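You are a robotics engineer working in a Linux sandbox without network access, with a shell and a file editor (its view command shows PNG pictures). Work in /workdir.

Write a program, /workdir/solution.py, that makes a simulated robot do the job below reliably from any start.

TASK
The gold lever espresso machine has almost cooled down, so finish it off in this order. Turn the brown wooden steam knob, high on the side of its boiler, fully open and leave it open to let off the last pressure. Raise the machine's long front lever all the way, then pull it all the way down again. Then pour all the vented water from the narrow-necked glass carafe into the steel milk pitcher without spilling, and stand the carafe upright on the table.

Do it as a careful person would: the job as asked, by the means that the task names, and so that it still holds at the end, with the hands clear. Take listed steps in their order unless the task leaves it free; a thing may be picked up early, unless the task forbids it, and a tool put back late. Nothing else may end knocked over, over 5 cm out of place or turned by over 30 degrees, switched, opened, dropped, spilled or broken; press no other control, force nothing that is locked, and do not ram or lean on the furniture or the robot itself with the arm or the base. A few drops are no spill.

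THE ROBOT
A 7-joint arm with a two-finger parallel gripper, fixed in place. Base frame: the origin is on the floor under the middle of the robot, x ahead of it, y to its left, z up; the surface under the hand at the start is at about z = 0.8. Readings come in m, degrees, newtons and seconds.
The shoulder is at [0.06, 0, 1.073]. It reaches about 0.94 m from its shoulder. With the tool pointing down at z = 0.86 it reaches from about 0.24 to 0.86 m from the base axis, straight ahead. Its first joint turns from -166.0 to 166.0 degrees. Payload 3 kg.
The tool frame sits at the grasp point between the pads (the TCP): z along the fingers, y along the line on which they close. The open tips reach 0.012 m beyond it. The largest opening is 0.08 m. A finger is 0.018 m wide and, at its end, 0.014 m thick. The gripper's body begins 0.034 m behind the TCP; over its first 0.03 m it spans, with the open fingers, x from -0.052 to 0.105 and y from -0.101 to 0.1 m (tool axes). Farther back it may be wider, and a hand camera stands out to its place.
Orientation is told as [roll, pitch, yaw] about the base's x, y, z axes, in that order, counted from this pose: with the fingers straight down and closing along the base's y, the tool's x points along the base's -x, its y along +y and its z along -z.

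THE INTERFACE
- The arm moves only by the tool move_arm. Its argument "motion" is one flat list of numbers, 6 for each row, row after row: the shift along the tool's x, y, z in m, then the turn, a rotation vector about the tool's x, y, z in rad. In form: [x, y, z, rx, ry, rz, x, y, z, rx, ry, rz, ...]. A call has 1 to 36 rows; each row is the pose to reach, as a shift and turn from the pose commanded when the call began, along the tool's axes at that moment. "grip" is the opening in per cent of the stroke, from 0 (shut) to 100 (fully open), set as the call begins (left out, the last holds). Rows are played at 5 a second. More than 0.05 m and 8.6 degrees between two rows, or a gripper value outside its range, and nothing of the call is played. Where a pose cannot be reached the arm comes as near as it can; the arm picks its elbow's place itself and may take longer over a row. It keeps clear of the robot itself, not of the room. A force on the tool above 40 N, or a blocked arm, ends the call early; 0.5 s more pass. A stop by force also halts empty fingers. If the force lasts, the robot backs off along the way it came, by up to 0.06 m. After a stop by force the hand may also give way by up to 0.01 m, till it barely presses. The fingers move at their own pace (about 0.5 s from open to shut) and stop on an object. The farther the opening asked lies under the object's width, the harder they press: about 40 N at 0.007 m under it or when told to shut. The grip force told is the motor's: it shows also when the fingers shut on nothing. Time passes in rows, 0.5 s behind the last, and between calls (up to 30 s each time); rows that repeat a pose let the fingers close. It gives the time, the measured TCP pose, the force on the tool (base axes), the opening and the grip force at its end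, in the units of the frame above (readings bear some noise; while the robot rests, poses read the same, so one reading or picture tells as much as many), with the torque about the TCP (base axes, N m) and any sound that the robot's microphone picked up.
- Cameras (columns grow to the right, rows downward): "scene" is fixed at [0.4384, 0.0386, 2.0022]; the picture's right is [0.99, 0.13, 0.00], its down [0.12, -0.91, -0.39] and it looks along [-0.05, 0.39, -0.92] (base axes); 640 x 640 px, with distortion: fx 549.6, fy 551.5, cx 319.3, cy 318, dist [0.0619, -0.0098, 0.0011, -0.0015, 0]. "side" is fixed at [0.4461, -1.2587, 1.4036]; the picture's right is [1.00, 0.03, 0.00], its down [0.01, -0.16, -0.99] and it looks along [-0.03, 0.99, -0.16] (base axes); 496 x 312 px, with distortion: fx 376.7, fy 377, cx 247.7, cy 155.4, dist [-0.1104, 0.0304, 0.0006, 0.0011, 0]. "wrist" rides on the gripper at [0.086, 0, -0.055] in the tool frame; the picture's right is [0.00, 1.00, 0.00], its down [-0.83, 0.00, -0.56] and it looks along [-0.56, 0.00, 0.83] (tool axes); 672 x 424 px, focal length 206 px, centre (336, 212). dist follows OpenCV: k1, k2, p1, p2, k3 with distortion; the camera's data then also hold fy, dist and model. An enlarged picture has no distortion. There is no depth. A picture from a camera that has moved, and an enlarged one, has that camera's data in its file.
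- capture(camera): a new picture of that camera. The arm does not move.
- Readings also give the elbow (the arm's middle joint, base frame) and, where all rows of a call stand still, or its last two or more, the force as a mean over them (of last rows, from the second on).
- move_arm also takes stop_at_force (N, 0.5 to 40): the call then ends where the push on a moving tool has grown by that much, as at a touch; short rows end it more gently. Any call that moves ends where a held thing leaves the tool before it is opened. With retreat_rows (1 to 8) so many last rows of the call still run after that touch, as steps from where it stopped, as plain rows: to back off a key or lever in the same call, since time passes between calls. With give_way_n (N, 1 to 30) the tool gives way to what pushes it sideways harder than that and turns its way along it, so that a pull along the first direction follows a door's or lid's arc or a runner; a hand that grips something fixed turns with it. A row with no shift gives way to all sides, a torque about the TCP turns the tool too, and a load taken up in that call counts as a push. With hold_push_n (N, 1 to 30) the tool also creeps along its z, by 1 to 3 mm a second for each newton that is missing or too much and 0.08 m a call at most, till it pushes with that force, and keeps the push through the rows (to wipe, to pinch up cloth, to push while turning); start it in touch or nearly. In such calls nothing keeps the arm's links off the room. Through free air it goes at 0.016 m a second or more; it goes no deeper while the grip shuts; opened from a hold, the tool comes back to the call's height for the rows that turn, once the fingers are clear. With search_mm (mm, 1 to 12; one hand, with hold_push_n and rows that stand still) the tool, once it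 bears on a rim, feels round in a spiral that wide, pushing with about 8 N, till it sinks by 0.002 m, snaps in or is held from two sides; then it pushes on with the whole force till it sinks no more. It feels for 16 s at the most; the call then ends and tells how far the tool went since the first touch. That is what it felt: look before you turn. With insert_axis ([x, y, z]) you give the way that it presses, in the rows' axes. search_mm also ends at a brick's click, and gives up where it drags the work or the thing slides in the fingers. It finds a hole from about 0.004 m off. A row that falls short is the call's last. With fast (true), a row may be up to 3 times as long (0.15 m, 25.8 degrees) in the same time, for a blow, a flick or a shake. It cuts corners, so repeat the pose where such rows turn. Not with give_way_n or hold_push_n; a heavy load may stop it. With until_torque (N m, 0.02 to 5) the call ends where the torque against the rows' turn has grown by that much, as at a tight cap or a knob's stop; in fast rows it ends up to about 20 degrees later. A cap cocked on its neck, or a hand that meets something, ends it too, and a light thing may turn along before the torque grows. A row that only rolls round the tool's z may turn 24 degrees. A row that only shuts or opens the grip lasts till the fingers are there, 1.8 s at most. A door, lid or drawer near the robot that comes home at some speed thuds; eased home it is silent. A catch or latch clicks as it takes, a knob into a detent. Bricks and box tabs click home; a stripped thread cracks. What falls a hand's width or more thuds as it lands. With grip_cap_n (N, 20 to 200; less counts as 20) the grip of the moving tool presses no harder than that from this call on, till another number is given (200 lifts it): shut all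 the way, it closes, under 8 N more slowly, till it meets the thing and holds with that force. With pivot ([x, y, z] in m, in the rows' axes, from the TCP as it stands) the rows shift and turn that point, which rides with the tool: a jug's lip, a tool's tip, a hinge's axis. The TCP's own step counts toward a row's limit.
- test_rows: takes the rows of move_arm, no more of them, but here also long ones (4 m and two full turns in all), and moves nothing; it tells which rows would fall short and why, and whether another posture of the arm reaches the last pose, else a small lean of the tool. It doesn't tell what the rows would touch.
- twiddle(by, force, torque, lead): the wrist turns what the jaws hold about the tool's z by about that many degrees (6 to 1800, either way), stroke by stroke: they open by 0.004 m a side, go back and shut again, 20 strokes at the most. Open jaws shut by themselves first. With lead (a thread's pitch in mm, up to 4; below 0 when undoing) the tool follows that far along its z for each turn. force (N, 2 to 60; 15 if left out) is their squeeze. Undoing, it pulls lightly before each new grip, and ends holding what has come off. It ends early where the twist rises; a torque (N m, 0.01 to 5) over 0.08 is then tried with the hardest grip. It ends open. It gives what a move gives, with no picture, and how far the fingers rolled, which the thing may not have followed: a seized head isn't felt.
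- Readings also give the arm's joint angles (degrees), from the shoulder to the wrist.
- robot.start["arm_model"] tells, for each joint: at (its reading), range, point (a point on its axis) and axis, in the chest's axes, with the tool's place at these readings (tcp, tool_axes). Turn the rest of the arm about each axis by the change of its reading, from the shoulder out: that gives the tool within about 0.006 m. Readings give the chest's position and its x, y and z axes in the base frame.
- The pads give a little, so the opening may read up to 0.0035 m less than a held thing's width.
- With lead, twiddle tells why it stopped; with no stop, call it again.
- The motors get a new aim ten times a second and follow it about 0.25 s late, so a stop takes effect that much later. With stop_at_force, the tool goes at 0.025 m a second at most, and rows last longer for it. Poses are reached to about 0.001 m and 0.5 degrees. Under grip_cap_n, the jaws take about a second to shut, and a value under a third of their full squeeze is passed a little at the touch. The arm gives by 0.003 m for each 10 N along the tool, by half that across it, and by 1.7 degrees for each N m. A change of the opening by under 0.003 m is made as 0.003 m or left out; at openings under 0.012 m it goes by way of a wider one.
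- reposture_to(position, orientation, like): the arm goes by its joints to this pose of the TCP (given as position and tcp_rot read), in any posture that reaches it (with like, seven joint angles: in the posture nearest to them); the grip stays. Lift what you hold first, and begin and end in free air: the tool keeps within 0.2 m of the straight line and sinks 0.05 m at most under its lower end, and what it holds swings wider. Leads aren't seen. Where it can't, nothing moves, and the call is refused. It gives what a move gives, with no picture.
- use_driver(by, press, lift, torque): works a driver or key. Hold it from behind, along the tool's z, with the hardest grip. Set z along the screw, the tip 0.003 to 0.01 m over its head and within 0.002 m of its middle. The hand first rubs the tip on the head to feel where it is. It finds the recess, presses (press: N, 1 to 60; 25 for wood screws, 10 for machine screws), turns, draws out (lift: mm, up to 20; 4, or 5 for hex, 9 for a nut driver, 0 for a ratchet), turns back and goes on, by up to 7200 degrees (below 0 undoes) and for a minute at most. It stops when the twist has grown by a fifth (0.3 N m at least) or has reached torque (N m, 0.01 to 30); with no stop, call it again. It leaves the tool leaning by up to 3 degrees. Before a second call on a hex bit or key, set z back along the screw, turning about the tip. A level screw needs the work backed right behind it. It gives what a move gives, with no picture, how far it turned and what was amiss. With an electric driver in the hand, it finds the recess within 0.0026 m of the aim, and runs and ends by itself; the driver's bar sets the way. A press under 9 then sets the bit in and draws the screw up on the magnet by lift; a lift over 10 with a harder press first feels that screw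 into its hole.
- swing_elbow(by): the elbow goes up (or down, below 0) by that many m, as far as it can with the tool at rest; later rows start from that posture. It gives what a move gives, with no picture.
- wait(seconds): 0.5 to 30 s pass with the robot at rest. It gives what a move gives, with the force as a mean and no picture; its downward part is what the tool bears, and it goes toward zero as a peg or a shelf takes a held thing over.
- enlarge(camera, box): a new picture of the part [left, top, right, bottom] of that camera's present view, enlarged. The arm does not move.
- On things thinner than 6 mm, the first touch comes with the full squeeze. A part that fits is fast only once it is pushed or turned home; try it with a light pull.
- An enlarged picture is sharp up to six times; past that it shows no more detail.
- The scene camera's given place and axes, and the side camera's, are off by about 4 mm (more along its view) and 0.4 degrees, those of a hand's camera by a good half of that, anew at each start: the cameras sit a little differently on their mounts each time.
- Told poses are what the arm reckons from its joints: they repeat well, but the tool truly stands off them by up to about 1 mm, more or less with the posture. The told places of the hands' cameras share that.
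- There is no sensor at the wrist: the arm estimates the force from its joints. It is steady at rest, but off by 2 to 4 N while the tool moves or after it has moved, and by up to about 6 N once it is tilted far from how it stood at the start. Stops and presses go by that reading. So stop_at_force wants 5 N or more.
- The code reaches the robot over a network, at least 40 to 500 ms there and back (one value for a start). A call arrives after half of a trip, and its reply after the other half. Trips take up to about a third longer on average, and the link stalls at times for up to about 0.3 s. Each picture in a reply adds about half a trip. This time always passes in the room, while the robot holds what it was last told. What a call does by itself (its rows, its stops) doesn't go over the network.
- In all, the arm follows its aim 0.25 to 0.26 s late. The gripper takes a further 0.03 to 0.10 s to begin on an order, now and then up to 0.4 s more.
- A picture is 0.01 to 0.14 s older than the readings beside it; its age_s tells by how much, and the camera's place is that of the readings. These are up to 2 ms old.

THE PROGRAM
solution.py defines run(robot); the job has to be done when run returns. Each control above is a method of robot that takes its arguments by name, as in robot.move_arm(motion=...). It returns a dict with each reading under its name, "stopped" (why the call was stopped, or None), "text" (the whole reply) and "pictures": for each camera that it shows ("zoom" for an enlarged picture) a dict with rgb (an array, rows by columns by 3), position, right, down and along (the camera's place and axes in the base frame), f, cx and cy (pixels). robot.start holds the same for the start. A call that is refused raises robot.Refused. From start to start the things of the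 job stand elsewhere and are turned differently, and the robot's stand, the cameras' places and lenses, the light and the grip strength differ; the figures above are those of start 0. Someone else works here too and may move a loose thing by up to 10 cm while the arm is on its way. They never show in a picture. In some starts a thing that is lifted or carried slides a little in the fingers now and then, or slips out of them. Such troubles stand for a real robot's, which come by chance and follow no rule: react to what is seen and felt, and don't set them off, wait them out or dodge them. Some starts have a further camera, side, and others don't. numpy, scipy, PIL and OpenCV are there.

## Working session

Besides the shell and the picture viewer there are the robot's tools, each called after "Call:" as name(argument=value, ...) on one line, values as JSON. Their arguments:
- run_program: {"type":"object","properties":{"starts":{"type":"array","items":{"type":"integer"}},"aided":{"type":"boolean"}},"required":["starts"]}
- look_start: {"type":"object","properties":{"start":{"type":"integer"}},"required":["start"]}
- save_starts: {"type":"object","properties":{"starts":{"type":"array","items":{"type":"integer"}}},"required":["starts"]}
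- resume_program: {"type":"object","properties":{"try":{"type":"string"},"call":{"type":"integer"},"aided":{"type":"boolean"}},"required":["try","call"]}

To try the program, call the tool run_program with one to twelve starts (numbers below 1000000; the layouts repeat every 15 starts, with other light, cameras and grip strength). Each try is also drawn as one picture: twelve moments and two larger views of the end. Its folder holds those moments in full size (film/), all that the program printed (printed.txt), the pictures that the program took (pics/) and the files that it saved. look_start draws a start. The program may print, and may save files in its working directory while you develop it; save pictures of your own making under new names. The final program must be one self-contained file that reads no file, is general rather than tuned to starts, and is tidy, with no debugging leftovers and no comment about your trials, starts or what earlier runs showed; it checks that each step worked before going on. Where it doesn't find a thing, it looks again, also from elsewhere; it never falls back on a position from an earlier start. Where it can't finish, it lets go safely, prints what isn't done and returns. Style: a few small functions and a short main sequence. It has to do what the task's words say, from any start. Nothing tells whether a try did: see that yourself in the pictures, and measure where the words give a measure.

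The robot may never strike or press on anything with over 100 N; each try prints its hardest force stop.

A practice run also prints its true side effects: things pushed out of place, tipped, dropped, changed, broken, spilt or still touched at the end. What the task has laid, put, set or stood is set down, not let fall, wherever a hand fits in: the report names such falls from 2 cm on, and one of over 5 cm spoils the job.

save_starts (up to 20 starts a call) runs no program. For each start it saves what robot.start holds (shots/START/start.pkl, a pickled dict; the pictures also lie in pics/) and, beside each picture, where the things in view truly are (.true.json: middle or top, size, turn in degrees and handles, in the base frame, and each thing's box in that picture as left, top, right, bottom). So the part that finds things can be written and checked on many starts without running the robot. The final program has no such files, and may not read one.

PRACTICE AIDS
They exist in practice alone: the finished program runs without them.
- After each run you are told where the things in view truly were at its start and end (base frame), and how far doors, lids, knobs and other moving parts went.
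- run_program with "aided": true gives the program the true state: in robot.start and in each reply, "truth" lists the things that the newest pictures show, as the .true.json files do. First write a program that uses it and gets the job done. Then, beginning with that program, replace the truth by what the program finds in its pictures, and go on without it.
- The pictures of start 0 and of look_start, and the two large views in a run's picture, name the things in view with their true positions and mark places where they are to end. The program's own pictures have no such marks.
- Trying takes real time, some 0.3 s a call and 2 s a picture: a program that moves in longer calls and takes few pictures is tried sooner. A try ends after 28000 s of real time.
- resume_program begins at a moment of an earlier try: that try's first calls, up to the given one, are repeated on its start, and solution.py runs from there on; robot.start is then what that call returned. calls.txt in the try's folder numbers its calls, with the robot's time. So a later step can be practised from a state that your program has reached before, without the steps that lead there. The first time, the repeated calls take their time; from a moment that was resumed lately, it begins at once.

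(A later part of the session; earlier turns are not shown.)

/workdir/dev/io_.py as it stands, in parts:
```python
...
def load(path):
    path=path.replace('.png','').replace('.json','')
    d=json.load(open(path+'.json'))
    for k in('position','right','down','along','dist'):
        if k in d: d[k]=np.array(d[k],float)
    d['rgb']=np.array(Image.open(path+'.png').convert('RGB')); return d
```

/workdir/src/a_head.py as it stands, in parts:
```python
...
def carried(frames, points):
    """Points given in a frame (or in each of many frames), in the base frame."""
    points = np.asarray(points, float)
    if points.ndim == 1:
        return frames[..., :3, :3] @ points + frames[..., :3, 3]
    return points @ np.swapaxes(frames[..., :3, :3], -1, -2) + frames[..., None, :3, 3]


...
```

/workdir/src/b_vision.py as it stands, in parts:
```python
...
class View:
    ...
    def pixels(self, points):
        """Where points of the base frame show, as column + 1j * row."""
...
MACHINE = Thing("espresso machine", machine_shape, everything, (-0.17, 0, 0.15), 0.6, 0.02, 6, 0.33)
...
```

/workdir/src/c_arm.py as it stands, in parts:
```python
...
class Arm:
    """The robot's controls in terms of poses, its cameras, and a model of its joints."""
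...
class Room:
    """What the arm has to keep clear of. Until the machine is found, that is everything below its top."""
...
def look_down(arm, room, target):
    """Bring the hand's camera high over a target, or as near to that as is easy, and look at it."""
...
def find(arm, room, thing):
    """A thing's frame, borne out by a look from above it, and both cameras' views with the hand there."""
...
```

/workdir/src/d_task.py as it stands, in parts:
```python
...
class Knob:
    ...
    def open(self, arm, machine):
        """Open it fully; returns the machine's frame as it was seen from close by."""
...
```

Call:
run_program(starts=[141,142,143,144,145,146,147,148,149,150,151,152], aided=false)

```text
start 141: the program ran to its end; ended at 284 s after 184 calls; force stops 0; side effects: none; picture: runs/037_start141/film.png
truly, at the start (base frame, m): steam knob middle [0.9, 0.0, 1.028], turned to 0.0 degrees (shut 0.0, open 120.0); brew lever middle [0.597, 0.12, 1.048], turned to -0.0 degrees (shut 0.0, open 62.0); glass carafe middle [0.362, -0.36, 0.871], turned 26.0 degrees; milk pitcher middle [0.601, -0.176, 0.847], turned -93.0 degrees; wooden table top [0.649, -0.5, 0.8], turned -90.0 degrees
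truly, at the end (base frame, m): steam knob middle [0.9, 0.0, 1.028], turned to 120.0 degrees (shut 0.0, open 120.0); brew lever middle [0.597, 0.119, 1.048], turned to -0.0 degrees (shut 0.0, open 62.0); glass carafe middle [0.365, -0.358, 0.871], turned 26.0 degrees; milk pitcher middle [0.601, -0.176, 0.847], turned -93.0 degrees; wooden table top [0.649, -0.5, 0.8], turned -90.0 degrees; basket box lid middle [0.547, -0.339, 0.864], turned to -0.0 degrees (shut 0.0, open 150.0)
truly, parts that move: steam knob turns from 0 (shut) to 120 (open) degrees: 0 at the start, 0 to 120 on the way, 120 at the end; brew lever turns from 0 (shut) to 62 (open) degrees: -0 at the start, -0 to 62 on the way, -0 at the end; piston rod slides from 0 (shut) to 36 (open) mm: -0 at the start, -0 to 33.5 on the way, -0 at the end; gauge needle turns from 0 (shut) to 270 (open) degrees: 7.5 at the start, 0.3 to 7.5 on the way, 0.3 at the end; steam wand turns from 0 (shut) to 55 (open) degrees: -0 at the start, -0 to -0 on the way, -0 at the end; boiler switch turns from 0 (shut) to 50 (open) degrees: -0 at the start, -0 to -0 on the way, -0 at the end; dial turns from 0 (shut) to 355 (open) degrees: 0 at the start, 0 to 0 on the way, 0 at the end; left table drawer slides from 0 (shut) to 280 (open) mm: 0 at the start, 0 to 0 on the way, 0 at the end

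start 142: the program ran to its end; ended at 351 s after 221 calls; force stops 0; side effects: none; picture: runs/037_start142/film.png
truly, at the start (base frame, m): steam knob middle [0.636, 0.707, 1.028], turned to 0.0 degrees (shut 0.0, open 120.0); brew lever middle [0.337, 0.578, 1.048], turned to -0.0 degrees (shut 0.0, open 62.0); glass carafe middle [0.472, 0.266, 0.871], turned -13.0 degrees; milk pitcher middle [0.762, 0.434, 0.847], turned 33.0 degrees; wooden table top [0.812, 0.176, 0.8], turned -45.0 degrees
truly, at the end (base frame, m): steam knob middle [0.637, 0.707, 1.028], turned to 120.0 degrees (shut 0.0, open 120.0); brew lever middle [0.338, 0.577, 1.048], turned to 0.1 degrees (shut 0.0, open 62.0); glass carafe middle [0.477, 0.266, 0.871], turned -14.0 degrees; milk pitcher middle [0.762, 0.434, 0.847], turned 33.0 degrees; wooden table top [0.812, 0.176, 0.8], turned -45.0 degrees; espresso cup middle [0.469, 0.412, 0.828], turned -135.0 degrees; espresso cup middle [0.416, 0.487, 0.828], turned 155.0 degrees
truly, parts that move: steam knob turns from 0 (shut) to 120 (open) degrees: 0 at the start, 0 to 120 on the way, 120 at the end; brew lever turns from 0 (shut) to 62 (open) degrees: -0 at the start, -0 to 62 on the way, 0.1 at the end; piston rod slides from 0 (shut) to 36 (open) mm: -0 at the start, -0 to 33.5 on the way, 0 at the end; gauge needle turns from 0 (shut) to 270 (open) degrees: 7.5 at the start, 7.5 to 7.5 on the way, 7.5 at the end; steam wand turns from 0 (shut) to 55 (open) degrees: -0 at the start, -0 to -0 on the way, -0 at the end; boiler switch turns from 0 (shut) to 50 (open) degrees: -0 at the start, -0 to -0 on the way, -0 at the end; dial turns from 0 (shut) to 355 (open) degrees: 0 at the start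, 0 to 0 on the way, 0 at the end; basket box lid turns from 0 (shut) to 150 (open) degrees: -0 at the start, -0 to -0 on the way, -0 at the end

start 143: the program ran to its end; ended at 275 s after 201 calls; force stops 0; side effects: none; picture: runs/037_start143/film.png
truly, at the start (base frame, m): steam knob middle [0.742, -0.601, 1.028], turned to 0.0 degrees (shut 0.0, open 120.0); brew lever middle [0.613, -0.302, 1.048], turned to -0.0 degrees (shut 0.0, open 62.0); glass carafe middle [0.163, -0.315, 0.871], turned -114.0 degrees; milk pitcher middle [0.454, -0.609, 0.847], turned -75.0 degrees; wooden table top [0.211, -0.777, 0.8], turned -135.0 degrees
truly, at the end (base frame, m): steam knob middle [0.742, -0.601, 1.028], turned to 119.9 degrees (shut 0.0, open 120.0); brew lever middle [0.613, -0.302, 1.048], turned to -0.0 degrees (shut 0.0, open 62.0); glass carafe middle [0.16, -0.317, 0.871], turned -120.0 degrees; milk pitcher middle [0.454, -0.609, 0.847], turned -75.0 degrees; wooden table top [0.211, -0.777, 0.8], turned -135.0 degrees; basket box lid middle [0.187, -0.524, 0.864], turned to -0.0 degrees (shut 0.0, open 150.0); basket box middle [0.191, -0.525, 0.832], turned 87.0 degrees; espresso cup middle [0.317, -0.303, 0.828], turned 135.0 degrees
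truly, parts that move: steam knob turns from 0 (shut) to 120 (open) degrees: 0 at the start, 0 to 119.9 on the way, 119.9 at the end; brew lever turns from 0 (shut) to 62 (open) degrees: -0 at the start, -0 to 62 on the way, -0 at the end; piston rod slides from 0 (shut) to 36 (open) mm: -0 at the start, -0 to 33.5 on the way, -0 at the end; gauge needle turns from 0 (shut) to 270 (open) degrees: 7.5 at the start, 7.5 to 7.5 on the way, 7.5 at the end; steam wand turns from 0 (shut) to 55 (open) degrees: -0 at the start, -0 to -0 on the way, -0 at the end; dial turns from 0 (shut) to 355 (open) degrees: 0 at the start, 0 to 0 on the way, 0 at the end; basket box lid turns from 0 (shut) to 150 (open) degrees: -0 at the start, -0 to -0 on the way, -0 at the end

start 144: the program ran to its end; ended at 373 s after 212 calls; force stops 0; side effects: none; picture: runs/037_start144/film.png
truly, at the start (base frame, m): steam knob middle [0.636, 0.707, 1.028], turned to 0.0 degrees (shut 0.0, open 120.0); brew lever middle [0.337, 0.578, 1.048], turned to -0.0 degrees (shut 0.0, open 62.0); glass carafe middle [0.174, 0.269, 0.871], turned -98.0 degrees; milk pitcher middle [0.586, 0.487, 0.847], turned 131.0 degrees; wooden table top [0.812, 0.176, 0.8], turned -45.0 degrees
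truly, at the end (base frame, m): steam knob middle [0.637, 0.707, 1.028], turned to 120.0 degrees (shut 0.0, open 120.0); brew lever middle [0.338, 0.577, 1.048], turned to 0.0 degrees (shut 0.0, open 62.0); glass carafe middle [0.17, 0.269, 0.871], turned -97.0 degrees; milk pitcher middle [0.586, 0.487, 0.847], turned 131.0 degrees; wooden table top [0.812, 0.176, 0.8], turned -45.0 degrees; espresso cup middle [0.375, 0.319, 0.828], turned -135.0 degrees; espresso cup middle [0.322, 0.394, 0.828], turned 155.0 degrees
truly, parts that move: steam knob turns from 0 (shut) to 120 (open) degrees: 0 at the start, 0 to 120 on the way, 120 at the end; brew lever turns from 0 (shut) to 62 (open) degrees: -0 at the start, -0 to 62 on the way, 0 at the end; piston rod slides from 0 (shut) to 36 (open) mm: -0 at the start, -0 to 33.5 on the way, 0 at the end; gauge needle turns from 0 (shut) to 270 (open) degrees: 7.5 at the start, 7.5 to 7.5 on the way, 7.5 at the end; steam wand turns from 0 (shut) to 55 (open) degrees: -0 at the start, -0 to -0 on the way, -0 at the end; boiler switch turns from 0 (shut) to 50 (open) degrees: -0 at the start, -0 to -0 on the way, -0 at the end; dial turns from 0 (shut) to 355 (open) degrees: 0 at the start, 0 to 0 on the way, 0 at the end; basket box lid turns from 0 (shut) to 150 (open) degrees: -0 at the start, -0 to -0 on the way, -0 at the end

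start 145: the program ran to its end; ended at 359 s after 222 calls; force stops 0; side effects: none; picture: runs/037_start145/film.png
truly, at the start (base frame, m): steam knob middle [0.707, -0.636, 1.028], turned to 0.0 degrees (shut 0.0, open 120.0); brew lever middle [0.578, -0.337, 1.048], turned to -0.0 degrees (shut 0.0, open 62.0); glass carafe middle [0.056, -0.424, 0.871], turned 124.0 degrees; milk pitcher middle [0.469, -0.725, 0.847], turned -112.0 degrees; wooden table top [0.176, -0.812, 0.8], turned -135.0 degrees
truly, at the end (base frame, m): steam knob middle [0.707, -0.637, 1.028], turned to 120.0 degrees (shut 0.0, open 120.0); brew lever middle [0.577, -0.338, 1.048], turned to 0.0 degrees (shut 0.0, open 62.0); glass carafe middle [0.057, -0.424, 0.871], turned 124.0 degrees; milk pitcher middle [0.469, -0.725, 0.847], turned -112.0 degrees; wooden table top [0.176, -0.812, 0.8], turned -135.0 degrees
truly, parts that move: steam knob turns from 0 (shut) to 120 (open) degrees: 0 at the start, 0 to 120 on the way, 120 at the end; brew lever turns from 0 (shut) to 62 (open) degrees: -0 at the start, -0 to 62 on the way, 0 at the end; piston rod slides from 0 (shut) to 36 (open) mm: -0 at the start, -0 to 33.5 on the way, 0 at the end; steam wand turns from 0 (shut) to 55 (open) degrees: -0 at the start, -0 to -0 on the way, -0 at the end; gauge needle turns from 0 (shut) to 270 (open) degrees: 7.5 at the start, 7.5 to 7.5 on the way, 7.5 at the end; dial turns from 0 (shut) to 355 (open) degrees: 0 at the start, 0 to 0 on the way, 0 at the end; basket box lid turns from 0 (shut) to 150 (open) degrees: -0 at the start, -0 to -0 on the way, -0 at the end

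start 146: the program ran to its end; ended at 350 s after 222 calls; force stops 0; side effects: none; picture: runs/037_start146/film.png
truly, at the start (base frame, m): steam knob middle [0.636, 0.707, 1.028], turned to 0.0 degrees (shut 0.0, open 120.0); brew lever middle [0.337, 0.578, 1.048], turned to -0.0 degrees (shut 0.0, open 62.0); glass carafe middle [0.23, 0.361, 0.871], turned 173.0 degrees; milk pitcher middle [0.719, 0.454, 0.847], turned 100.0 degrees; wooden table top [0.812, 0.176, 0.8], turned -45.0 degrees
truly, at the end (base frame, m): steam knob middle [0.636, 0.707, 1.028], turned to 120.0 degrees (shut 0.0, open 120.0); brew lever middle [0.337, 0.577, 1.048], turned to -0.0 degrees (shut 0.0, open 62.0); glass carafe middle [0.232, 0.362, 0.871], turned 173.0 degrees; milk pitcher middle [0.719, 0.454, 0.847], turned 100.0 degrees; wooden table top [0.812, 0.176, 0.8], turned -45.0 degrees; espresso cup middle [0.346, 0.418, 0.828], turned 155.0 degrees
truly, parts that move: steam knob turns from 0 (shut) to 120 (open) degrees: 0 at the start, 0 to 120 on the way, 120 at the end; brew lever turns from 0 (shut) to 62 (open) degrees: -0 at the start, -0 to 62 on the way, -0 at the end; piston rod slides from 0 (shut) to 36 (open) mm: -0 at the start, -0 to 33.5 on the way, -0 at the end; steam wand turns from 0 (shut) to 55 (open) degrees: -0 at the start, -0 to -0 on the way, -0 at the end; dial turns from 0 (shut) to 355 (open) degrees: 0 at the start, 0 to 0 on the way, 0 at the end; left table drawer slides from 0 (shut) to 280 (open) mm: 0 at the start, 0 to 0 on the way, 0 at the end; basket box lid turns from 0 (shut) to 150 (open) degrees: -0 at the start, -0 to -0 on the way, -0 at the end

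start 147: the program ran to its end; ended at 292 s after 190 calls; force stops 0; side effects: none; picture: runs/037_start147/film.png
truly, at the start (base frame, m): steam knob middle [0.672, 0.672, 1.028], turned to 0.0 degrees (shut 0.0, open 120.0); brew lever middle [0.373, 0.542, 1.048], turned to -0.0 degrees (shut 0.0, open 62.0); glass carafe middle [0.581, 0.246, 0.871], turned 129.0 degrees; milk pitcher middle [0.726, 0.439, 0.847], turned 26.0 degrees; wooden table top [0.848, 0.141, 0.8], turned -45.0 degrees
truly, at the end (base frame, m): steam knob middle [0.672, 0.672, 1.028], turned to 119.8 degrees (shut 0.0, open 120.0); brew lever middle [0.373, 0.542, 1.048], turned to -0.0 degrees (shut 0.0, open 62.0); glass carafe middle [0.581, 0.25, 0.871], turned 128.0 degrees; milk pitcher middle [0.726, 0.439, 0.847], turned 26.0 degrees; wooden table top [0.848, 0.141, 0.8], turned -45.0 degrees; basket box lid middle [0.726, 0.247, 0.864], turned to -0.0 degrees (shut 0.0, open 150.0); basket box middle [0.726, 0.251, 0.832], turned 177.0 degrees; espresso cup middle [0.503, 0.376, 0.828], turned -135.0 degrees
truly, parts that move: steam knob turns from 0 (shut) to 120 (open) degrees: 0 at the start, 0 to 120 on the way, 119.8 at the end; brew lever turns from 0 (shut) to 62 (open) degrees: -0 at the start, -0 to 62 on the way, -0 at the end; piston rod slides from 0 (shut) to 36 (open) mm: -0 at the start, -0 to 33.5 on the way, -0 at the end; gauge needle turns from 0 (shut) to 270 (open) degrees: 7.5 at the start, 7.5 to 7.5 on the way, 7.5 at the end; steam wand turns from 0 (shut) to 55 (open) degrees: -0 at the start, -0 to -0 on the way, -0 at the end; boiler switch turns from 0 (shut) to 50 (open) degrees: -0 at the start, -0 to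 -0 on the way, -0 at the end; dial turns from 0 (shut) to 355 (open) degrees: 0 at the start, 0 to 0 on the way, 0 at the end; basket box lid turns from 0 (shut) to 150 (open) degrees: -0 at the start, -0 to -0 on the way, -0 at the end

start 148: the program ran to its end; ended at 311 s after 202 calls; force stops 0; side effects: none; picture: runs/037_start148/film.png
truly, at the start (base frame, m): steam knob middle [0.671, 0.672, 1.028], turned to 0.0 degrees (shut 0.0, open 120.0); brew lever middle [0.372, 0.542, 1.048], turned to -0.0 degrees (shut 0.0, open 62.0); glass carafe middle [0.361, 0.064, 0.871], turned 143.0 degrees; milk pitcher middle [0.55, 0.263, 0.847], turned 68.0 degrees; wooden table top [0.848, 0.141, 0.8], turned -45.0 degrees
truly, at the end (base frame, m): steam knob middle [0.671, 0.672, 1.028], turned to 120.0 degrees (shut 0.0, open 120.0); brew lever middle [0.372, 0.542, 1.048], turned to 0.0 degrees (shut 0.0, open 62.0); glass carafe middle [0.367, 0.07, 0.871], turned 141.0 degrees; milk pitcher middle [0.55, 0.263, 0.847], turned 68.0 degrees; wooden table top [0.848, 0.141, 0.8], turned -45.0 degrees; basket box lid middle [0.635, 0.156, 0.864], turned to -0.0 degrees (shut 0.0, open 150.0)
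truly, parts that move: steam knob turns from 0 (shut) to 120 (open) degrees: 0 at the start, 0 to 120 on the way, 120 at the end; brew lever turns from 0 (shut) to 62 (open) degrees: -0 at the start, -0 to 62 on the way, 0 at the end; piston rod slides from 0 (shut) to 36 (open) mm: -0 at the start, -0 to 33.5 on the way, 0 at the end; gauge needle turns from 0 (shut) to 270 (open) degrees: 7.5 at the start, 7.5 to 7.5 on the way, 7.5 at the end; steam wand turns from 0 (shut) to 55 (open) degrees: -0 at the start, -0 to -0 on the way, -0 at the end; boiler switch turns from 0 (shut) to 50 (open) degrees: -0 at the start, -0 to -0 on the way, -0 at the end; dial turns from 0 (shut) to 355 (open) degrees: 0 at the start, 0 to 0 on the way, 0 at the end; basket box lid turns from 0 (shut) to 150 (open) degrees: -0 at the start, -0 to -0 on the way, -0 at the end

start 149: the program ran to its end; ended at 382 s after 207 calls; force stops 0; side effects: none; picture: runs/037_start149/film.png
truly, at the start (base frame, m): steam knob middle [0.671, 0.672, 1.028], turned to 0.0 degrees (shut 0.0, open 120.0); brew lever middle [0.372, 0.542, 1.048], turned to -0.0 degrees (shut 0.0, open 62.0); glass carafe middle [0.491, 0.193, 0.871], turned 91.0 degrees; milk pitcher middle [0.652, 0.537, 0.847], turned 151.0 degrees; wooden table top [0.848, 0.141, 0.8], turned -45.0 degrees
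truly, at the end (base frame, m): steam knob middle [0.672, 0.672, 1.028], turned to 119.9 degrees (shut 0.0, open 120.0); brew lever middle [0.373, 0.542, 1.048], turned to 0.0 degrees (shut 0.0, open 62.0); glass carafe middle [0.489, 0.195, 0.871], turned 91.0 degrees; milk pitcher middle [0.652, 0.537, 0.847], turned 151.0 degrees; wooden table top [0.848, 0.141, 0.8], turned -45.0 degrees; basket box lid middle [0.657, 0.249, 0.864], turned to -0.0 degrees (shut 0.0, open 150.0); basket box middle [0.658, 0.253, 0.832], turned 177.0 degrees
truly, parts that move: steam knob turns from 0 (shut) to 120 (open) degrees: 0 at the start, 0 to 120 on the way, 119.9 at the end; brew lever turns from 0 (shut) to 62 (open) degrees: -0 at the start, -0 to 62 on the way, 0 at the end; piston rod slides from 0 (shut) to 36 (open) mm: -0 at the start, -0 to 33.5 on the way, 0 at the end; steam wand turns from 0 (shut) to 55 (open) degrees: -0 at the start, -0 to -0 on the way, -0 at the end; boiler switch turns from 0 (shut) to 50 (open) degrees: -0 at the start, -0 to -0 on the way, -0 at the end; basket box lid turns from 0 (shut) to 150 (open) degrees: -0 at the start, -0 to -0 on the way, -0 at the end; dial turns from 0 (shut) to 355 (open) degrees: 0 at the start, 0 to 0 on the way, 0 at the end

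start 150: the program ran to its end; ended at 324 s after 203 calls; force stops 0; side effects: none; picture: runs/037_start150/film.png
truly, at the start (base frame, m): steam knob middle [0.636, 0.707, 1.028], turned to 0.0 degrees (shut 0.0, open 120.0); brew lever middle [0.337, 0.578, 1.048], turned to -0.0 degrees (shut 0.0, open 62.0); glass carafe middle [0.342, 0.166, 0.871], turned -41.0 degrees; milk pitcher middle [0.593, 0.491, 0.847], turned -101.0 degrees; wooden table top [0.812, 0.176, 0.8], turned -45.0 degrees
truly, at the end (base frame, m): steam knob middle [0.637, 0.708, 1.028], turned to 120.0 degrees (shut 0.0, open 120.0); brew lever middle [0.339, 0.577, 1.048], turned to -0.0 degrees (shut 0.0, open 62.0); glass carafe middle [0.342, 0.165, 0.871], turned -40.0 degrees; milk pitcher middle [0.593, 0.491, 0.847], turned -101.0 degrees; wooden table top [0.812, 0.176, 0.8], turned -45.0 degrees; espresso cup middle [0.4, 0.344, 0.828], turned -135.0 degrees; espresso cup middle [0.347, 0.418, 0.828], turned 155.0 degrees
truly, parts that move: steam knob turns from 0 (shut) to 120 (open) degrees: 0 at the start, 0 to 120 on the way, 120 at the end; brew lever turns from 0 (shut) to 62 (open) degrees: -0 at the start, -0 to 62 on the way, -0 at the end; piston rod slides from 0 (shut) to 36 (open) mm: -0 at the start, -0 to 33.5 on the way, -0 at the end; gauge needle turns from 0 (shut) to 270 (open) degrees: 7.5 at the start, 7.5 to 7.5 on the way, 7.5 at the end; steam wand turns from 0 (shut) to 55 (open) degrees: -0 at the start, -0 to -0 on the way, -0 at the end; boiler switch turns from 0 (shut) to 50 (open) degrees: -0 at the start, -0 to -0 on the way, -0 at the end; dial turns from 0 (shut) to 355 (open) degrees: 0 at the start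, 0 to 0 on the way, 0 at the end; basket box lid turns from 0 (shut) to 150 (open) degrees: -0 at the start, -0 to -0 on the way, -0 at the end

start 151: the program ran to its end; ended at 333 s after 219 calls; force stops 0; side effects: none; picture: runs/037_start151/film.png
truly, at the start (base frame, m): steam knob middle [0.636, 0.707, 1.028], turned to 0.0 degrees (shut 0.0, open 120.0); brew lever middle [0.337, 0.578, 1.048], turned to -0.0 degrees (shut 0.0, open 62.0); glass carafe middle [0.348, 0.091, 0.871], turned 16.0 degrees; milk pitcher middle [0.587, 0.491, 0.847], turned -56.0 degrees; wooden table top [0.812, 0.176, 0.8], turned -45.0 degrees
truly, at the end (base frame, m): steam knob middle [0.636, 0.707, 1.028], turned to 120.0 degrees (shut 0.0, open 120.0); brew lever middle [0.337, 0.577, 1.048], turned to -0.0 degrees (shut 0.0, open 62.0); glass carafe middle [0.348, 0.09, 0.871], turned 16.0 degrees; milk pitcher middle [0.587, 0.491, 0.847], turned -56.0 degrees; wooden table top [0.812, 0.176, 0.8], turned -45.0 degrees; basket box lid middle [0.562, 0.153, 0.864], turned to -0.0 degrees (shut 0.0, open 150.0); basket box middle [0.562, 0.158, 0.832], turned 177.0 degrees; espresso cup middle [0.339, 0.283, 0.828], turned -135.0 degrees
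truly, parts that move: steam knob turns from 0 (shut) to 120 (open) degrees: 0 at the start, 0 to 120 on the way, 120 at the end; brew lever turns from 0 (shut) to 62 (open) degrees: -0 at the start, -0 to 62 on the way, -0 at the end; piston rod slides from 0 (shut) to 36 (open) mm: -0 at the start, -0 to 33.5 on the way, -0 at the end; gauge needle turns from 0 (shut) to 270 (open) degrees: 7.5 at the start, 7.5 to 7.5 on the way, 7.5 at the end; steam wand turns from 0 (shut) to 55 (open) degrees: -0 at the start, -0 to -0 on the way, -0 at the end; dial turns from 0 (shut) to 355 (open) degrees: 0 at the start, 0 to 0 on the way, 0 at the end; basket box lid turns from 0 (shut) to 150 (open) degrees: -0 at the start, -0 to -0 on the way, -0 at the end

start 152: the program ran to its end; ended at 332 s after 212 calls; force stops 0; side effects: none; picture: runs/037_start152/film.png
truly, at the start (base frame, m): steam knob middle [0.636, 0.707, 1.028], turned to 0.0 degrees (shut 0.0, open 120.0); brew lever middle [0.337, 0.578, 1.048], turned to -0.0 degrees (shut 0.0, open 62.0); glass carafe middle [0.351, 0.096, 0.871], turned -45.0 degrees; milk pitcher middle [0.546, 0.45, 0.847], turned -23.0 degrees; wooden table top [0.812, 0.176, 0.8], turned -45.0 degrees
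truly, at the end (base frame, m): steam knob middle [0.637, 0.708, 1.028], turned to 120.0 degrees (shut 0.0, open 120.0); brew lever middle [0.338, 0.577, 1.048], turned to 0.0 degrees (shut 0.0, open 62.0); glass carafe middle [0.35, 0.099, 0.871], turned -46.0 degrees; milk pitcher middle [0.546, 0.45, 0.847], turned -23.0 degrees; wooden table top [0.812, 0.176, 0.8], turned -45.0 degrees; basket box lid middle [0.547, 0.139, 0.864], turned to -0.0 degrees (shut 0.0, open 150.0); basket box middle [0.547, 0.143, 0.832], turned 177.0 degrees
truly, parts that move: steam knob turns from 0 (shut) to 120 (open) degrees: 0 at the start, 0 to 120 on the way, 120 at the end; brew lever turns from 0 (shut) to 62 (open) degrees: -0 at the start, -0 to 62 on the way, 0 at the end; piston rod slides from 0 (shut) to 36 (open) mm: -0 at the start, -0 to 33.5 on the way, 0 at the end; gauge needle turns from 0 (shut) to 270 (open) degrees: 7.5 at the start, 7.5 to 7.5 on the way, 7.5 at the end; steam wand turns from 0 (shut) to 55 (open) degrees: -0 at the start, -0 to -0 on the way, -0 at the end; boiler switch turns from 0 (shut) to 50 (open) degrees: -0 at the start, -0 to -0 on the way, -0 at the end; dial turns from 0 (shut) to 355 (open) degrees: 0 at the start, 0 to 0 on the way, 0 at the end; basket box lid turns from 0 (shut) to 150 (open) degrees: -0 at the start, -0 to -0 on the way, -0 at the end
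```

```bash
cd /workdir && for d in runs/037_*; do echo "$d: printed=[$(cat $d/printed.txt)]"; done; ls runs/037_start141; echo; grep -rl "gauge needle" runs --include=*.txt --include=*.json 2>/dev/null | head; cat dev/endsheet.py; python dev/endsheet.py '037_*'
```

```text
runs/037_start141: printed=[]
runs/037_start142: printed=[]
runs/037_start143: printed=[]
runs/037_start144: printed=[]
runs/037_start145: printed=[]
runs/037_start146: printed=[]
runs/037_start147: printed=[]
runs/037_start148: printed=[]
runs/037_start149: printed=[]
runs/037_start150: printed=[]
runs/037_start151: printed=[]
runs/037_start152: printed=[]
calls.txt
film
film.png
pics
printed.txt
solution.py

import sys,glob,os,cv2,numpy as np
runs=sorted(glob.glob('/workdir/runs/'+sys.argv[1]))
rows=[]
for r in runs:
    W=sorted(glob.glob(r+'/pics/*wrist.png'))
    ims=[cv2.imread(W[i])[90:424,150:522] for i in (-16,-3,-1)]
    im=np.hstack([cv2.resize(i,(260,233),interpolation=cv2.INTER_AREA) for i in ims])
    cv2.putText(im,os.path.basename(r),(3,14),0,0.5,(0,255,255),1,cv2.LINE_AA); rows.append(im)
if len(rows)%2: rows.append(0*rows[0])
cv2.imwrite('/workdir/dev/a.png',np.vstack([np.hstack(rows[i:i+2]) for i in range(0,len(rows),2)]))
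```

View /workdir/runs/037_start141/film.png

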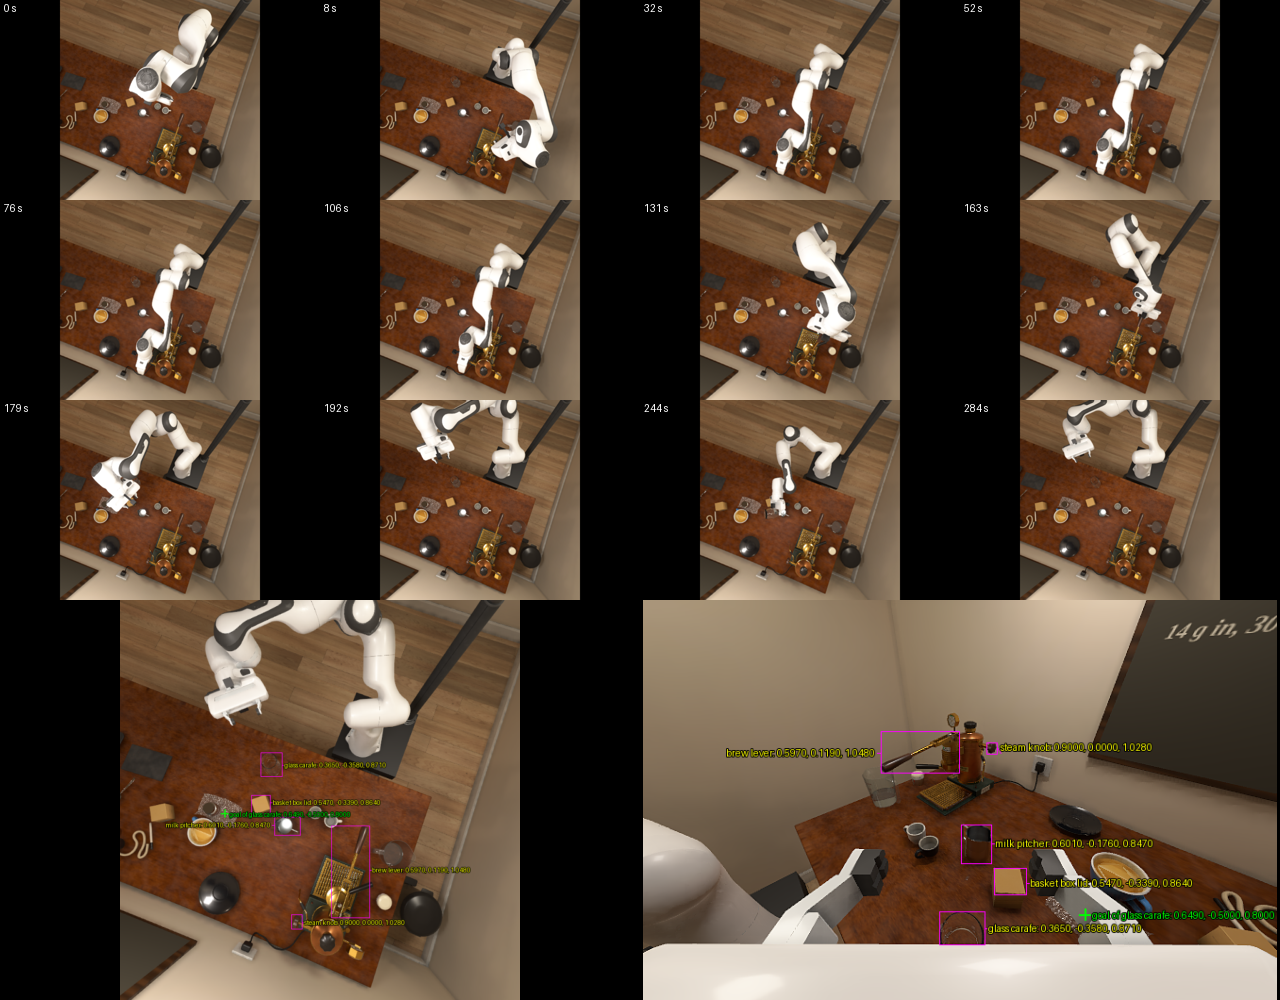

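View /workdir/dev/a.png

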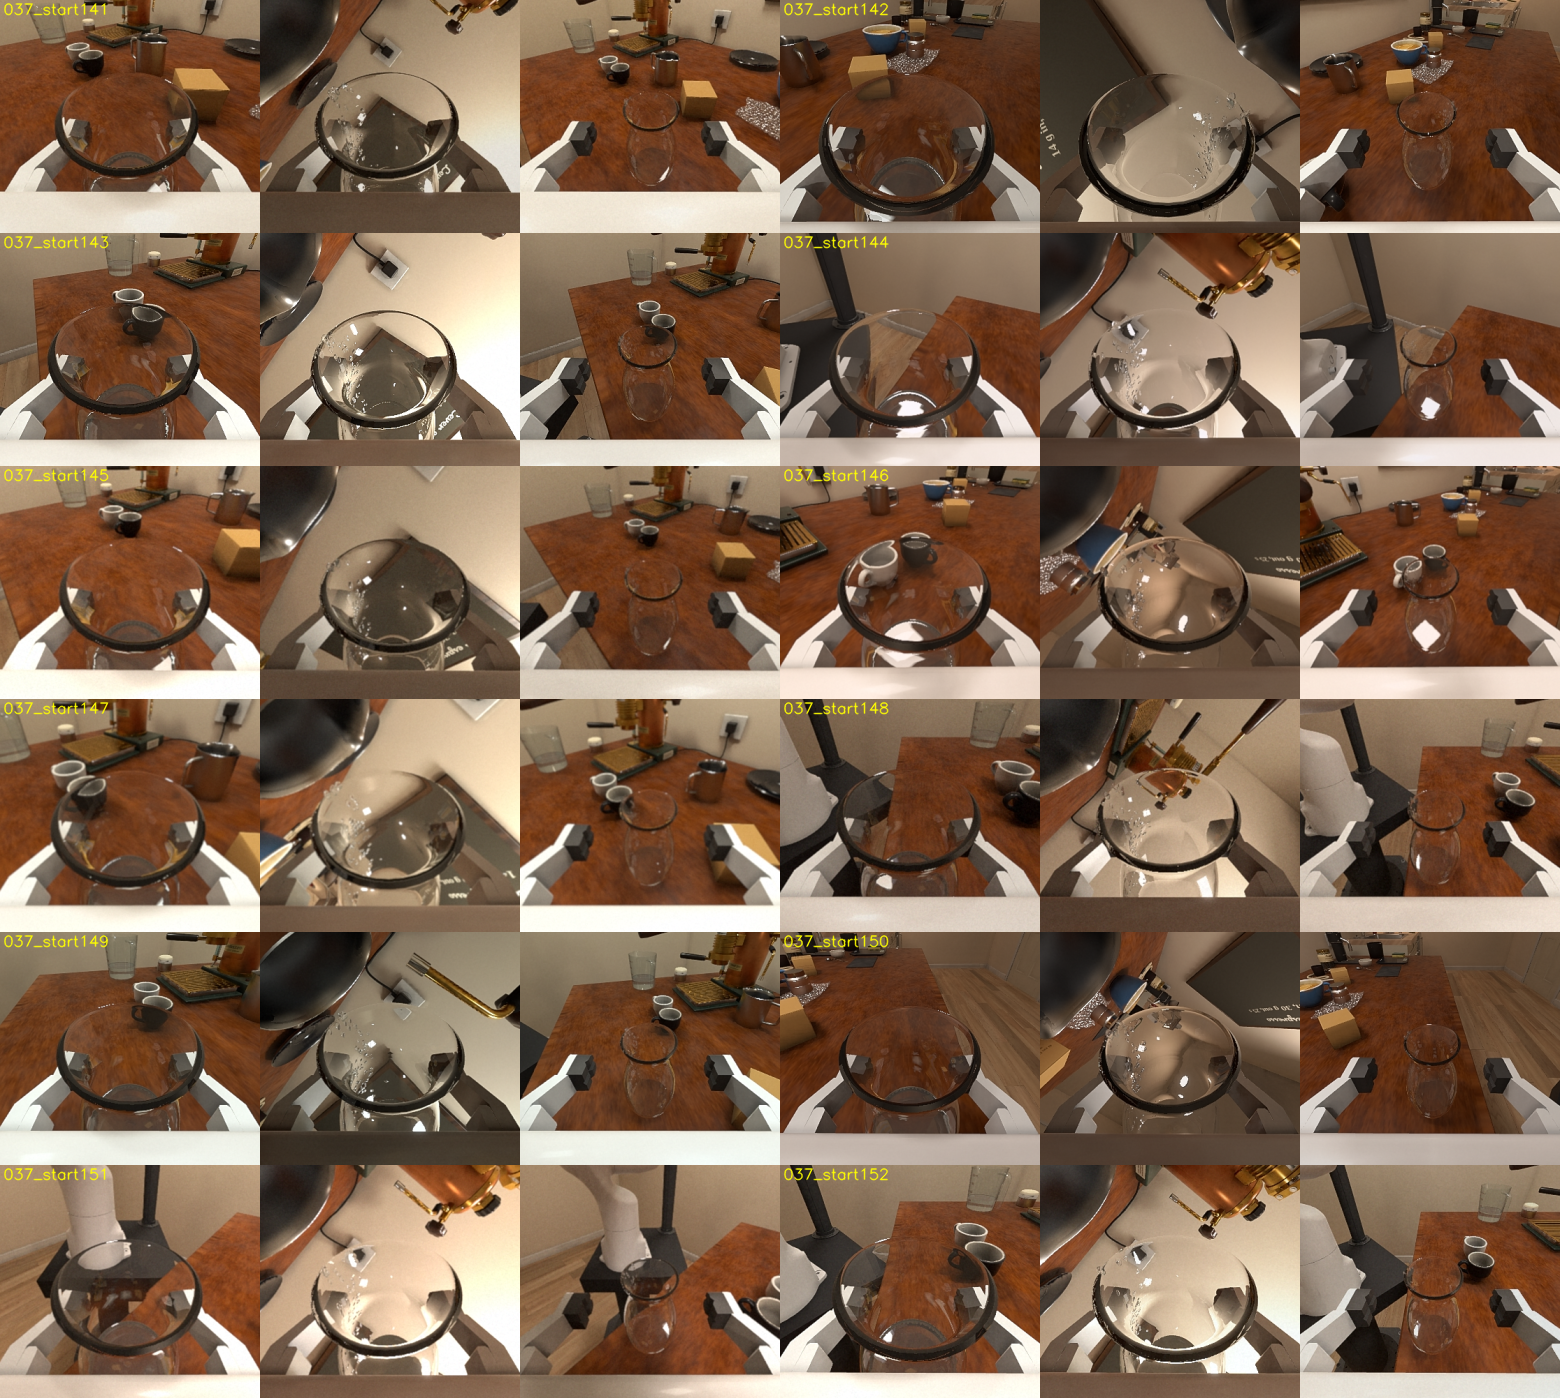

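```bash
cd /workdir && cut -c1-170 runs/037_start141/calls.txt | sed -n 1,110p; ls dev; ls runs | sed 's/_start.*//' | uniq -c | tr '\n' ' '
```

```text
1 1.6 s move_arm
2 1.8 s capture
3 2.1 s capture
4 5.4 s enlarge
5 7.4 s reposture_to
6 7.6 s capture
7 7.9 s enlarge
8 8.2 s capture
9 10.1 s reposture_to
10 11.8 s reposture_to
11 12.8 s move_arm
12 13.0 s capture
13 14.6 s move_arm
14 14.7 s capture
15 15.0 s enlarge
16 17.8 s move_arm
17 19.7 s move_arm
18 26.0 s move_arm
19 27.8 s move_arm
20 29.7 s move_arm
21 29.9 s capture
22 30.1 s enlarge
23 32.2 s move_arm
24 36.0 s move_arm
25 37.9 s move_arm
26 39.8 s move_arm
27 39.9 s capture
28 40.1 s enlarge
29 42.2 s move_arm
30 46.1 s move_arm
31 48.0 s move_arm
32 49.9 s move_arm
33 50.0 s capture
34 50.2 s enlarge
35 52.3 s move_arm
36 56.5 s move_arm
37 58.8 s move_arm
38 60.7 s move_arm
39 60.8 s capture
40 61.1 s enlarge
41 63.2 s move_arm
42 68.6 s move_arm
43 70.9 s move_arm
44 72.8 s move_arm
45 73.0 s capture
46 73.2 s enlarge
47 76.1 s move_arm
48 80.3 s move_arm
49 83.4 s move_arm
50 85.3 s move_arm
51 85.5 s capture
52 85.7 s enlarge
53 87.8 s move_arm
54 94.4 s move_arm
55 96.3 s move_arm
56 97.5 s move_arm
57 97.8 s capture
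58 98.2 s enlarge
59 100.3 s move_arm
60 104.2 s move_arm
61 106.5 s move_arm
62 107.5 s move_arm
63 107.7 s capture
64 107.9 s enlarge
65 109.8 s move_arm
66 112.1 s move_arm
67 114.4 s reposture_to
68 116.5 s reposture_to
69 118.8 s reposture_to
70 120.0 s move_arm
71 120.2 s capture
72 121.2 s move_arm
73 123.1 s move_arm
74 125.0 s move_arm
75 130.7 s move_arm
76 131.9 s move_arm
77 133.2 s move_arm
78 134.5 s move_arm
79 135.8 s move_arm
80 137.1 s move_arm
81 138.3 s move_arm
82 139.6 s move_arm
83 140.8 s move_arm
84 142.1 s move_arm
85 143.4 s move_arm
86 144.7 s move_arm
87 145.9 s move_arm
88 151.4 s move_arm
89 152.7 s move_arm
90 154.0 s move_arm
91 155.3 s move_arm
92 156.5 s move_arm
93 157.8 s move_arm
94 159.1 s move_arm
95 160.3 s move_arm
96 161.6 s move_arm
97 162.9 s move_arm
98 164.2 s move_arm
99 166.5 s move_arm
100 168.2 s move_arm
101 168.3 s capture
102 168.6 s capture
103 174.4 s enlarge
104 175.8 s move_arm
105 178.4 s reposture_to
106 178.6 s capture
107 178.9 s enlarge
108 179.2 s capture
109 179.5 s capture
110 180.8 s enlarge
a.png
aided.py
b.png
cl.py
close.py
common.py
e1.py
e2.py
e3.py
e4.py
e5.py
e6.py
e7.py
endsheet.py
exp.py
fake.py
gauge.py
holds.py
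io_.py
kin.py
kn.py
knoblow.py
knobonly.py
layouts.pkl
lib.py
log.py
m_scene_0.png
m_scene_12.png
m_scene_6.png
m_side_0.png
m_side_12.png
m_side_6.png
m_wrist_0.png
m_wrist_12.png
m_wrist_6.png
mont.py
needle.py
o1.txt
p1.py
p10.py
p11.py
p12.py
p2.py
p3.py
p4.py
p5.py
p6.py
p7.py
p8.py
p9.py
peek.py
q.py
rect.py
slip.py
summ.py
t1.py
t10.py
t2.py
t3.py
t4.py
t5.py
t6.py
t7.py
t8.py
t9.py
v.py
      1 002       1 003       1 004       1 005       1 006       1 007       1 008       3 009       2 010       2 011       5 015      10 016       1 017       1 018       2 019      12 020       3 021       1 022       4 023       1 024       5 025       8 026       6 027       1 028      12 029       2 030       1 031      12 032       2 033       5 034       3 035      12 036      12 037 
```

```bash
cd /workdir && ls -la --time-style=full-iso dev/gauge.py dev/needle.py dev/knobonly.py dev/knoblow.py; for f in dev/gauge.py dev/needle.py dev/knobonly.py dev/knoblow.py; do echo "=== $f"; cat $f; done; ls -d runs/03[0-5]* runs/02[1-8]* | tr '\n' ' '; cat build.sh
```

```text
-rw-r--r-- 1 agent agent 386 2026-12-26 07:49:27.386621797 +0000 dev/gauge.py
-rw-r--r-- 1 agent agent 535 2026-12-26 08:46:25.208280548 +0000 dev/knoblow.py
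-rw-r--r-- 1 agent agent 109 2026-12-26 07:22:00.247993424 +0000 dev/knobonly.py
-rw-r--r-- 1 agent agent 510 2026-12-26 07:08:00.387635830 +0000 dev/needle.py
=== dev/gauge.py


def run(robot):
    arm = Arm(robot) if "arm_model" in robot.start else None
    v = View("scene", robot.capture(camera="scene")["pictures"]["scene"], 0)
    for i in range(4):
        r = robot.enlarge(camera="scene", box=[400, 110, 500, 210])
        print(r["time_s"] if "time_s" in r else "", [(t["name"], t.get("now")) for t in r.get("truth", [])])
        robot.wait(seconds=2)
=== dev/needle.py

def _run(robot):
    arm = Arm(robot)
    machine = attempt(open_knob, arm)
    print("knob done", arm.reading["time_s"])
    look_down(arm, Room(machine), carried(machine, (0, 0.05, 0.3)))
    for i in range(6):
        r = robot.wait(seconds=30 if i else 1)
        arm.zoom(arm.look(), carried(machine, (-0.008, 0.097, 0.305)), 0.1)
        print(r["time_s"], KNOWN.get("gauge needle", {}).get("now"), [k for k in r if k not in ("text",)] if not i else "", r["text"][-80:] if "sound" in r["text"] else "")
=== dev/knobonly.py

def _run(robot):
    arm = Arm(robot)
    machine = attempt(Knob().open, arm)
    KEEP["machine"] = machine
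=== dev/knoblow.py

def _turn(self, arm, knob, steep):
    for end in (40, 38, 37, 36, 35, 34):
        arm.grip(0)
        arm.play([knob_hold(knob, p) for p in np.linspace(steep, end, 16)], until_torque=0.7)
        a = arm.reading
        arm.grip(63); b = arm.reading
        arm.go(knob_hold(knob, steep), angle=4)
        self.see(arm, knob, 0.001)
        print(steep, end, round(self.angle), a["ft_force"], b["ft_force"], b["moment"], arm.reading["ft_force"])
Knob.turn = _turn
def _run(robot):
    arm = Arm(robot)
    attempt(Knob().open, arm)
runs/021_start31 runs/021_start38 runs/021_start40 runs/022_start32 runs/023_start25 runs/023_start28 runs/023_start32 runs/023_start36 runs/024_start28 runs/025_start25 runs/025_start28 runs/025_start32 runs/025_start36 runs/025_start38 runs/026_start30 runs/026_start33 runs/026_start34 runs/026_start35 runs/026_start37 runs/026_start39 runs/026_start41 runs/026_start42 runs/027_start42 runs/027_start43 runs/027_start44 runs/027_start46 runs/027_start47 runs/027_start51 runs/028_start51 runs/030_start114 runs/030_start115 runs/031_start115 runs/032_start117 runs/032_start118 runs/032_start119 runs/032_start120 runs/032_start121 runs/032_start122 runs/032_start123 runs/032_start124 runs/032_start125 runs/032_start126 runs/032_start127 runs/032_start128 runs/033_start125 runs/033_start53 runs/034_start125 runs/034_start45 runs/034_start48 runs/034_start55 runs/034_start59 runs/035_start125 runs/035_start55 runs/035_start59 cd /workdir; cat src/a_head.py src/b_vision.py src/c_arm.py src/d_task.py "$@" > solution.py; python -m pyflakes solution.py 2>/dev/null; python -c "import ast;ast.parse(open('solution.py').read())"
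```

```bash
cd /workdir && grep -l -E "knob done|gauge needle" runs/*/printed.txt; for f in $(grep -l -E "knob done|gauge needle" runs/*/printed.txt | head -6); do echo "== $f"; cut -c1-420 $f | tail -12; done
```

```text
runs/022_start32/printed.txt
== runs/022_start32/printed.txt
knob done 138.5
144.6 0.3 ['stopped', 'time_s', 'position', 'tcp_rot', 'ft_force', 'mean force', 'moment', 'width', 'finger_force', 'joint angles', 'elbow', 'chest position', 'chest axes', 'stops so far', 'truth', 'pictures'] 
175.4 0.3  
206.2 0.3  
237.0 0.3  
267.8 0.3  
298.7 0.3  
```

```bash
cd /workdir && cat dev/log.py | head -70; tail -3 runs/037_start142/calls.txt; tail -1 runs/037_start148/calls.txt; tail -1 runs/037_start143/calls.txt; ls shots | head -30 | tr '\n' ' '
```

```text
# ---- development logging
import pickle, time, traceback, inspect
np.set_printoptions(precision=1, suppress=True, linewidth=200)
OUT, KEEP, KNOWN = [], {}, {}
def say(*a): OUT.append(" ".join(str(x) for x in a))
def caller(n=2): return inspect.stack()[n].function
class Spy:
    def __init__(self, robot): self.r, self.start, self.Refused, self.n = robot, robot.start, robot.Refused, 0
    def __getattr__(self, name):
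        def call(**k):
            r = getattr(self.r, name)(**k); self.n += 1
            for t in r.get("truth", []): KNOWN[t["name"]] = t
            if r.get("stopped"): say("STOP", self.n, r["stopped"], r.get("ft_force"))
            if "out of reach" in r["text"]: say("SHORT", self.n, [l for l in r["text"].split("\n") if "out of reach" in l]); print(OUT[-1])
            if "ft_force" in r: KEEP.setdefault("calls", []).append((self.n, [f.function for f in inspect.stack()[1:5]], r["ft_force"], r["width"], r["finger_force"], r["position"], r["moment"], r["tcp_rot"], r["time_s"]))
            return r
        return call
def true_foot(name):
    t = KNOWN[name]
    return np.array(t["centre"][:2] + [0.8]) + (0.018 * turn(Z, t["yaw"])[:3, 0] if name == "milk pitcher" else 0)
_fit = fit
def fit(view, shape, guess, spread, blur):
    f, sc = _fit(view, shape, guess, spread, blur); who = caller(); err = ""
    try:
        if shape is carafe_shape: err = 1000 * (f[:3, 3] - true_foot("glass carafe"))[:2]
        if shape is pitcher_shape: err = 1000 * (f[:3, 3] - true_foot("milk pitcher"))[:2]
        if shape is machine_shape: err = 1000 * (carried(f, KNOB) - KNOWN["steam knob"]["centre"])
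    except KeyError: pass
    if who != "<listcomp>" and shape is not knob_shape: say("fit", who, shape.__name__, view.camera, f"{sc:.2f}", err)
    return f, sc
_see = Knob.see
def see(self, arm, knob, spread):
    k = _see(self, arm, knob, spread); say("knob", f"{self.angle:.1f}", KNOWN.get("steam knob", {}).get("now"), 1000 * within(arm.measured(), k[:3, 3])); return k
Knob.see = see
_see_lever = see_lever
def see_lever(arm, m):
    a = _see_lever(arm, m); say("lever", a, KNOWN.get("brew lever", {}).get("now")); return a
_feel = Arm.feel
def feel(self, poses):
    n = len(KEEP["calls"]); r = _feel(self, poses); way = unit((poses[-1] - poses[0])[:3, 3])
    say("feel", r, np.array([-way @ c[2] for c in KEEP["calls"][n:]]))
    if KNOWN: self.look(); say("   lever", KNOWN.get("brew lever", {}).get("now"), "carafe z", KNOWN.get("glass carafe", {}).get("foot_top_z"))
    return r
Arm.feel = feel
_go = Arm.go
def go(self, *w, **k):
    n = len(KEEP["calls"]); _go(self, *w, **k); KEEP.setdefault("res", []).append((caller(), 1000 * (self.measured() - self.aim)[:3, 3], len(KEEP["calls"]) - n))
Arm.go = go
_follow = Load.follow
def follow(self, view):
    ok = _follow(self, view); t = KNOWN.get("glass carafe"); tool = self.arm.measured()
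    rot = np.degrees(Rotation.from_matrix((np.linalg.inv(NECK_HOLD) @ self.hold)[:3, :3]).as_rotvec()[1])
    d = 1000 * (within(self.hold, NECK * Z) - within(NECK_HOLD, NECK * Z)); sc = [OUT.pop().split()[4] for _ in range(2)]
    say(f"hold {ok} {sc[1]} {sc[0]} slide {d} swing {rot:.0f} tilt {np.degrees(np.arccos(np.clip((tool @ np.linalg.inv(self.hold))[2, 2], -1, 1))):.0f} w {self.arm.reading['width']} f {self.arm.reading['finger_force']}")
    if t: OUT[-1] += f" centre {1000 * within(self.hold, 0.0705 * Z)} true {1000 * within(tool, t['centre'])} {t['tilt']}"
    KEEP.setdefault("holds", []).append((d, rot, float(max(sc))))
    return ok
Load.follow = follow
_plan_pour = plan_pour
def plan_pour(*a):
    r = _plan_pour(*a); say("plan", r); return r
_clutter_map = clutter_map
def clutter_map(views, carafe):
    m = _clutter_map(views, carafe); KEEP["clutter"] = (m.astype(np.float16), carafe, [(v.camera, dict(v.picture, position=v.eye, rgb=cv2.imencode(".png", v.rgb)[1])) for v in views]); return m
_require = require
def require(holds, trouble):
    if not holds: say("TROUBLE", trouble, [f.function for f in inspect.stack()[1:5]]); print(OUT[-1])
    _require(holds, trouble)
219 348.6 s move_arm
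220 348.8 s capture
221 351.2 s move_arm
202 310.6 s move_arm
201 274.9 s move_arm
0 1 10 11 12 13 14 15 16 17 18 19 2 20 21 22 23 24 25 26 27 28 29 3 30 31 32 33 34 35 
```

```bash
cd /workdir && cat > dev/needle2.py <<'EOF'


def run(robot):
    import pickle
    if "arm_model" not in robot.start:
        robot.start["arm_model"] = pickle.load(open("/workdir/shots/0/start.pkl", "rb"))["arm_model"]
    arm = Arm(robot)
    machine, _ = find(arm, Room(None), MACHINE)
    gauge = carried(machine, (-0.008, 0.097, 0.305))
    view = look_down(arm, Room(machine), gauge)
    pixel = view.pixels(gauge)
    box = [int(pixel.real) - 25, int(pixel.imag) - 25, int(pixel.real) + 25, int(pixel.imag) + 25]
    r = robot.enlarge(camera="wrist", box=box)
    print(r.get("time_s"), [(t["name"], t.get("now")) for t in r.get("truth", [])])
EOF
sh build.sh dev/needle2.py
```

```text
(no output)
```

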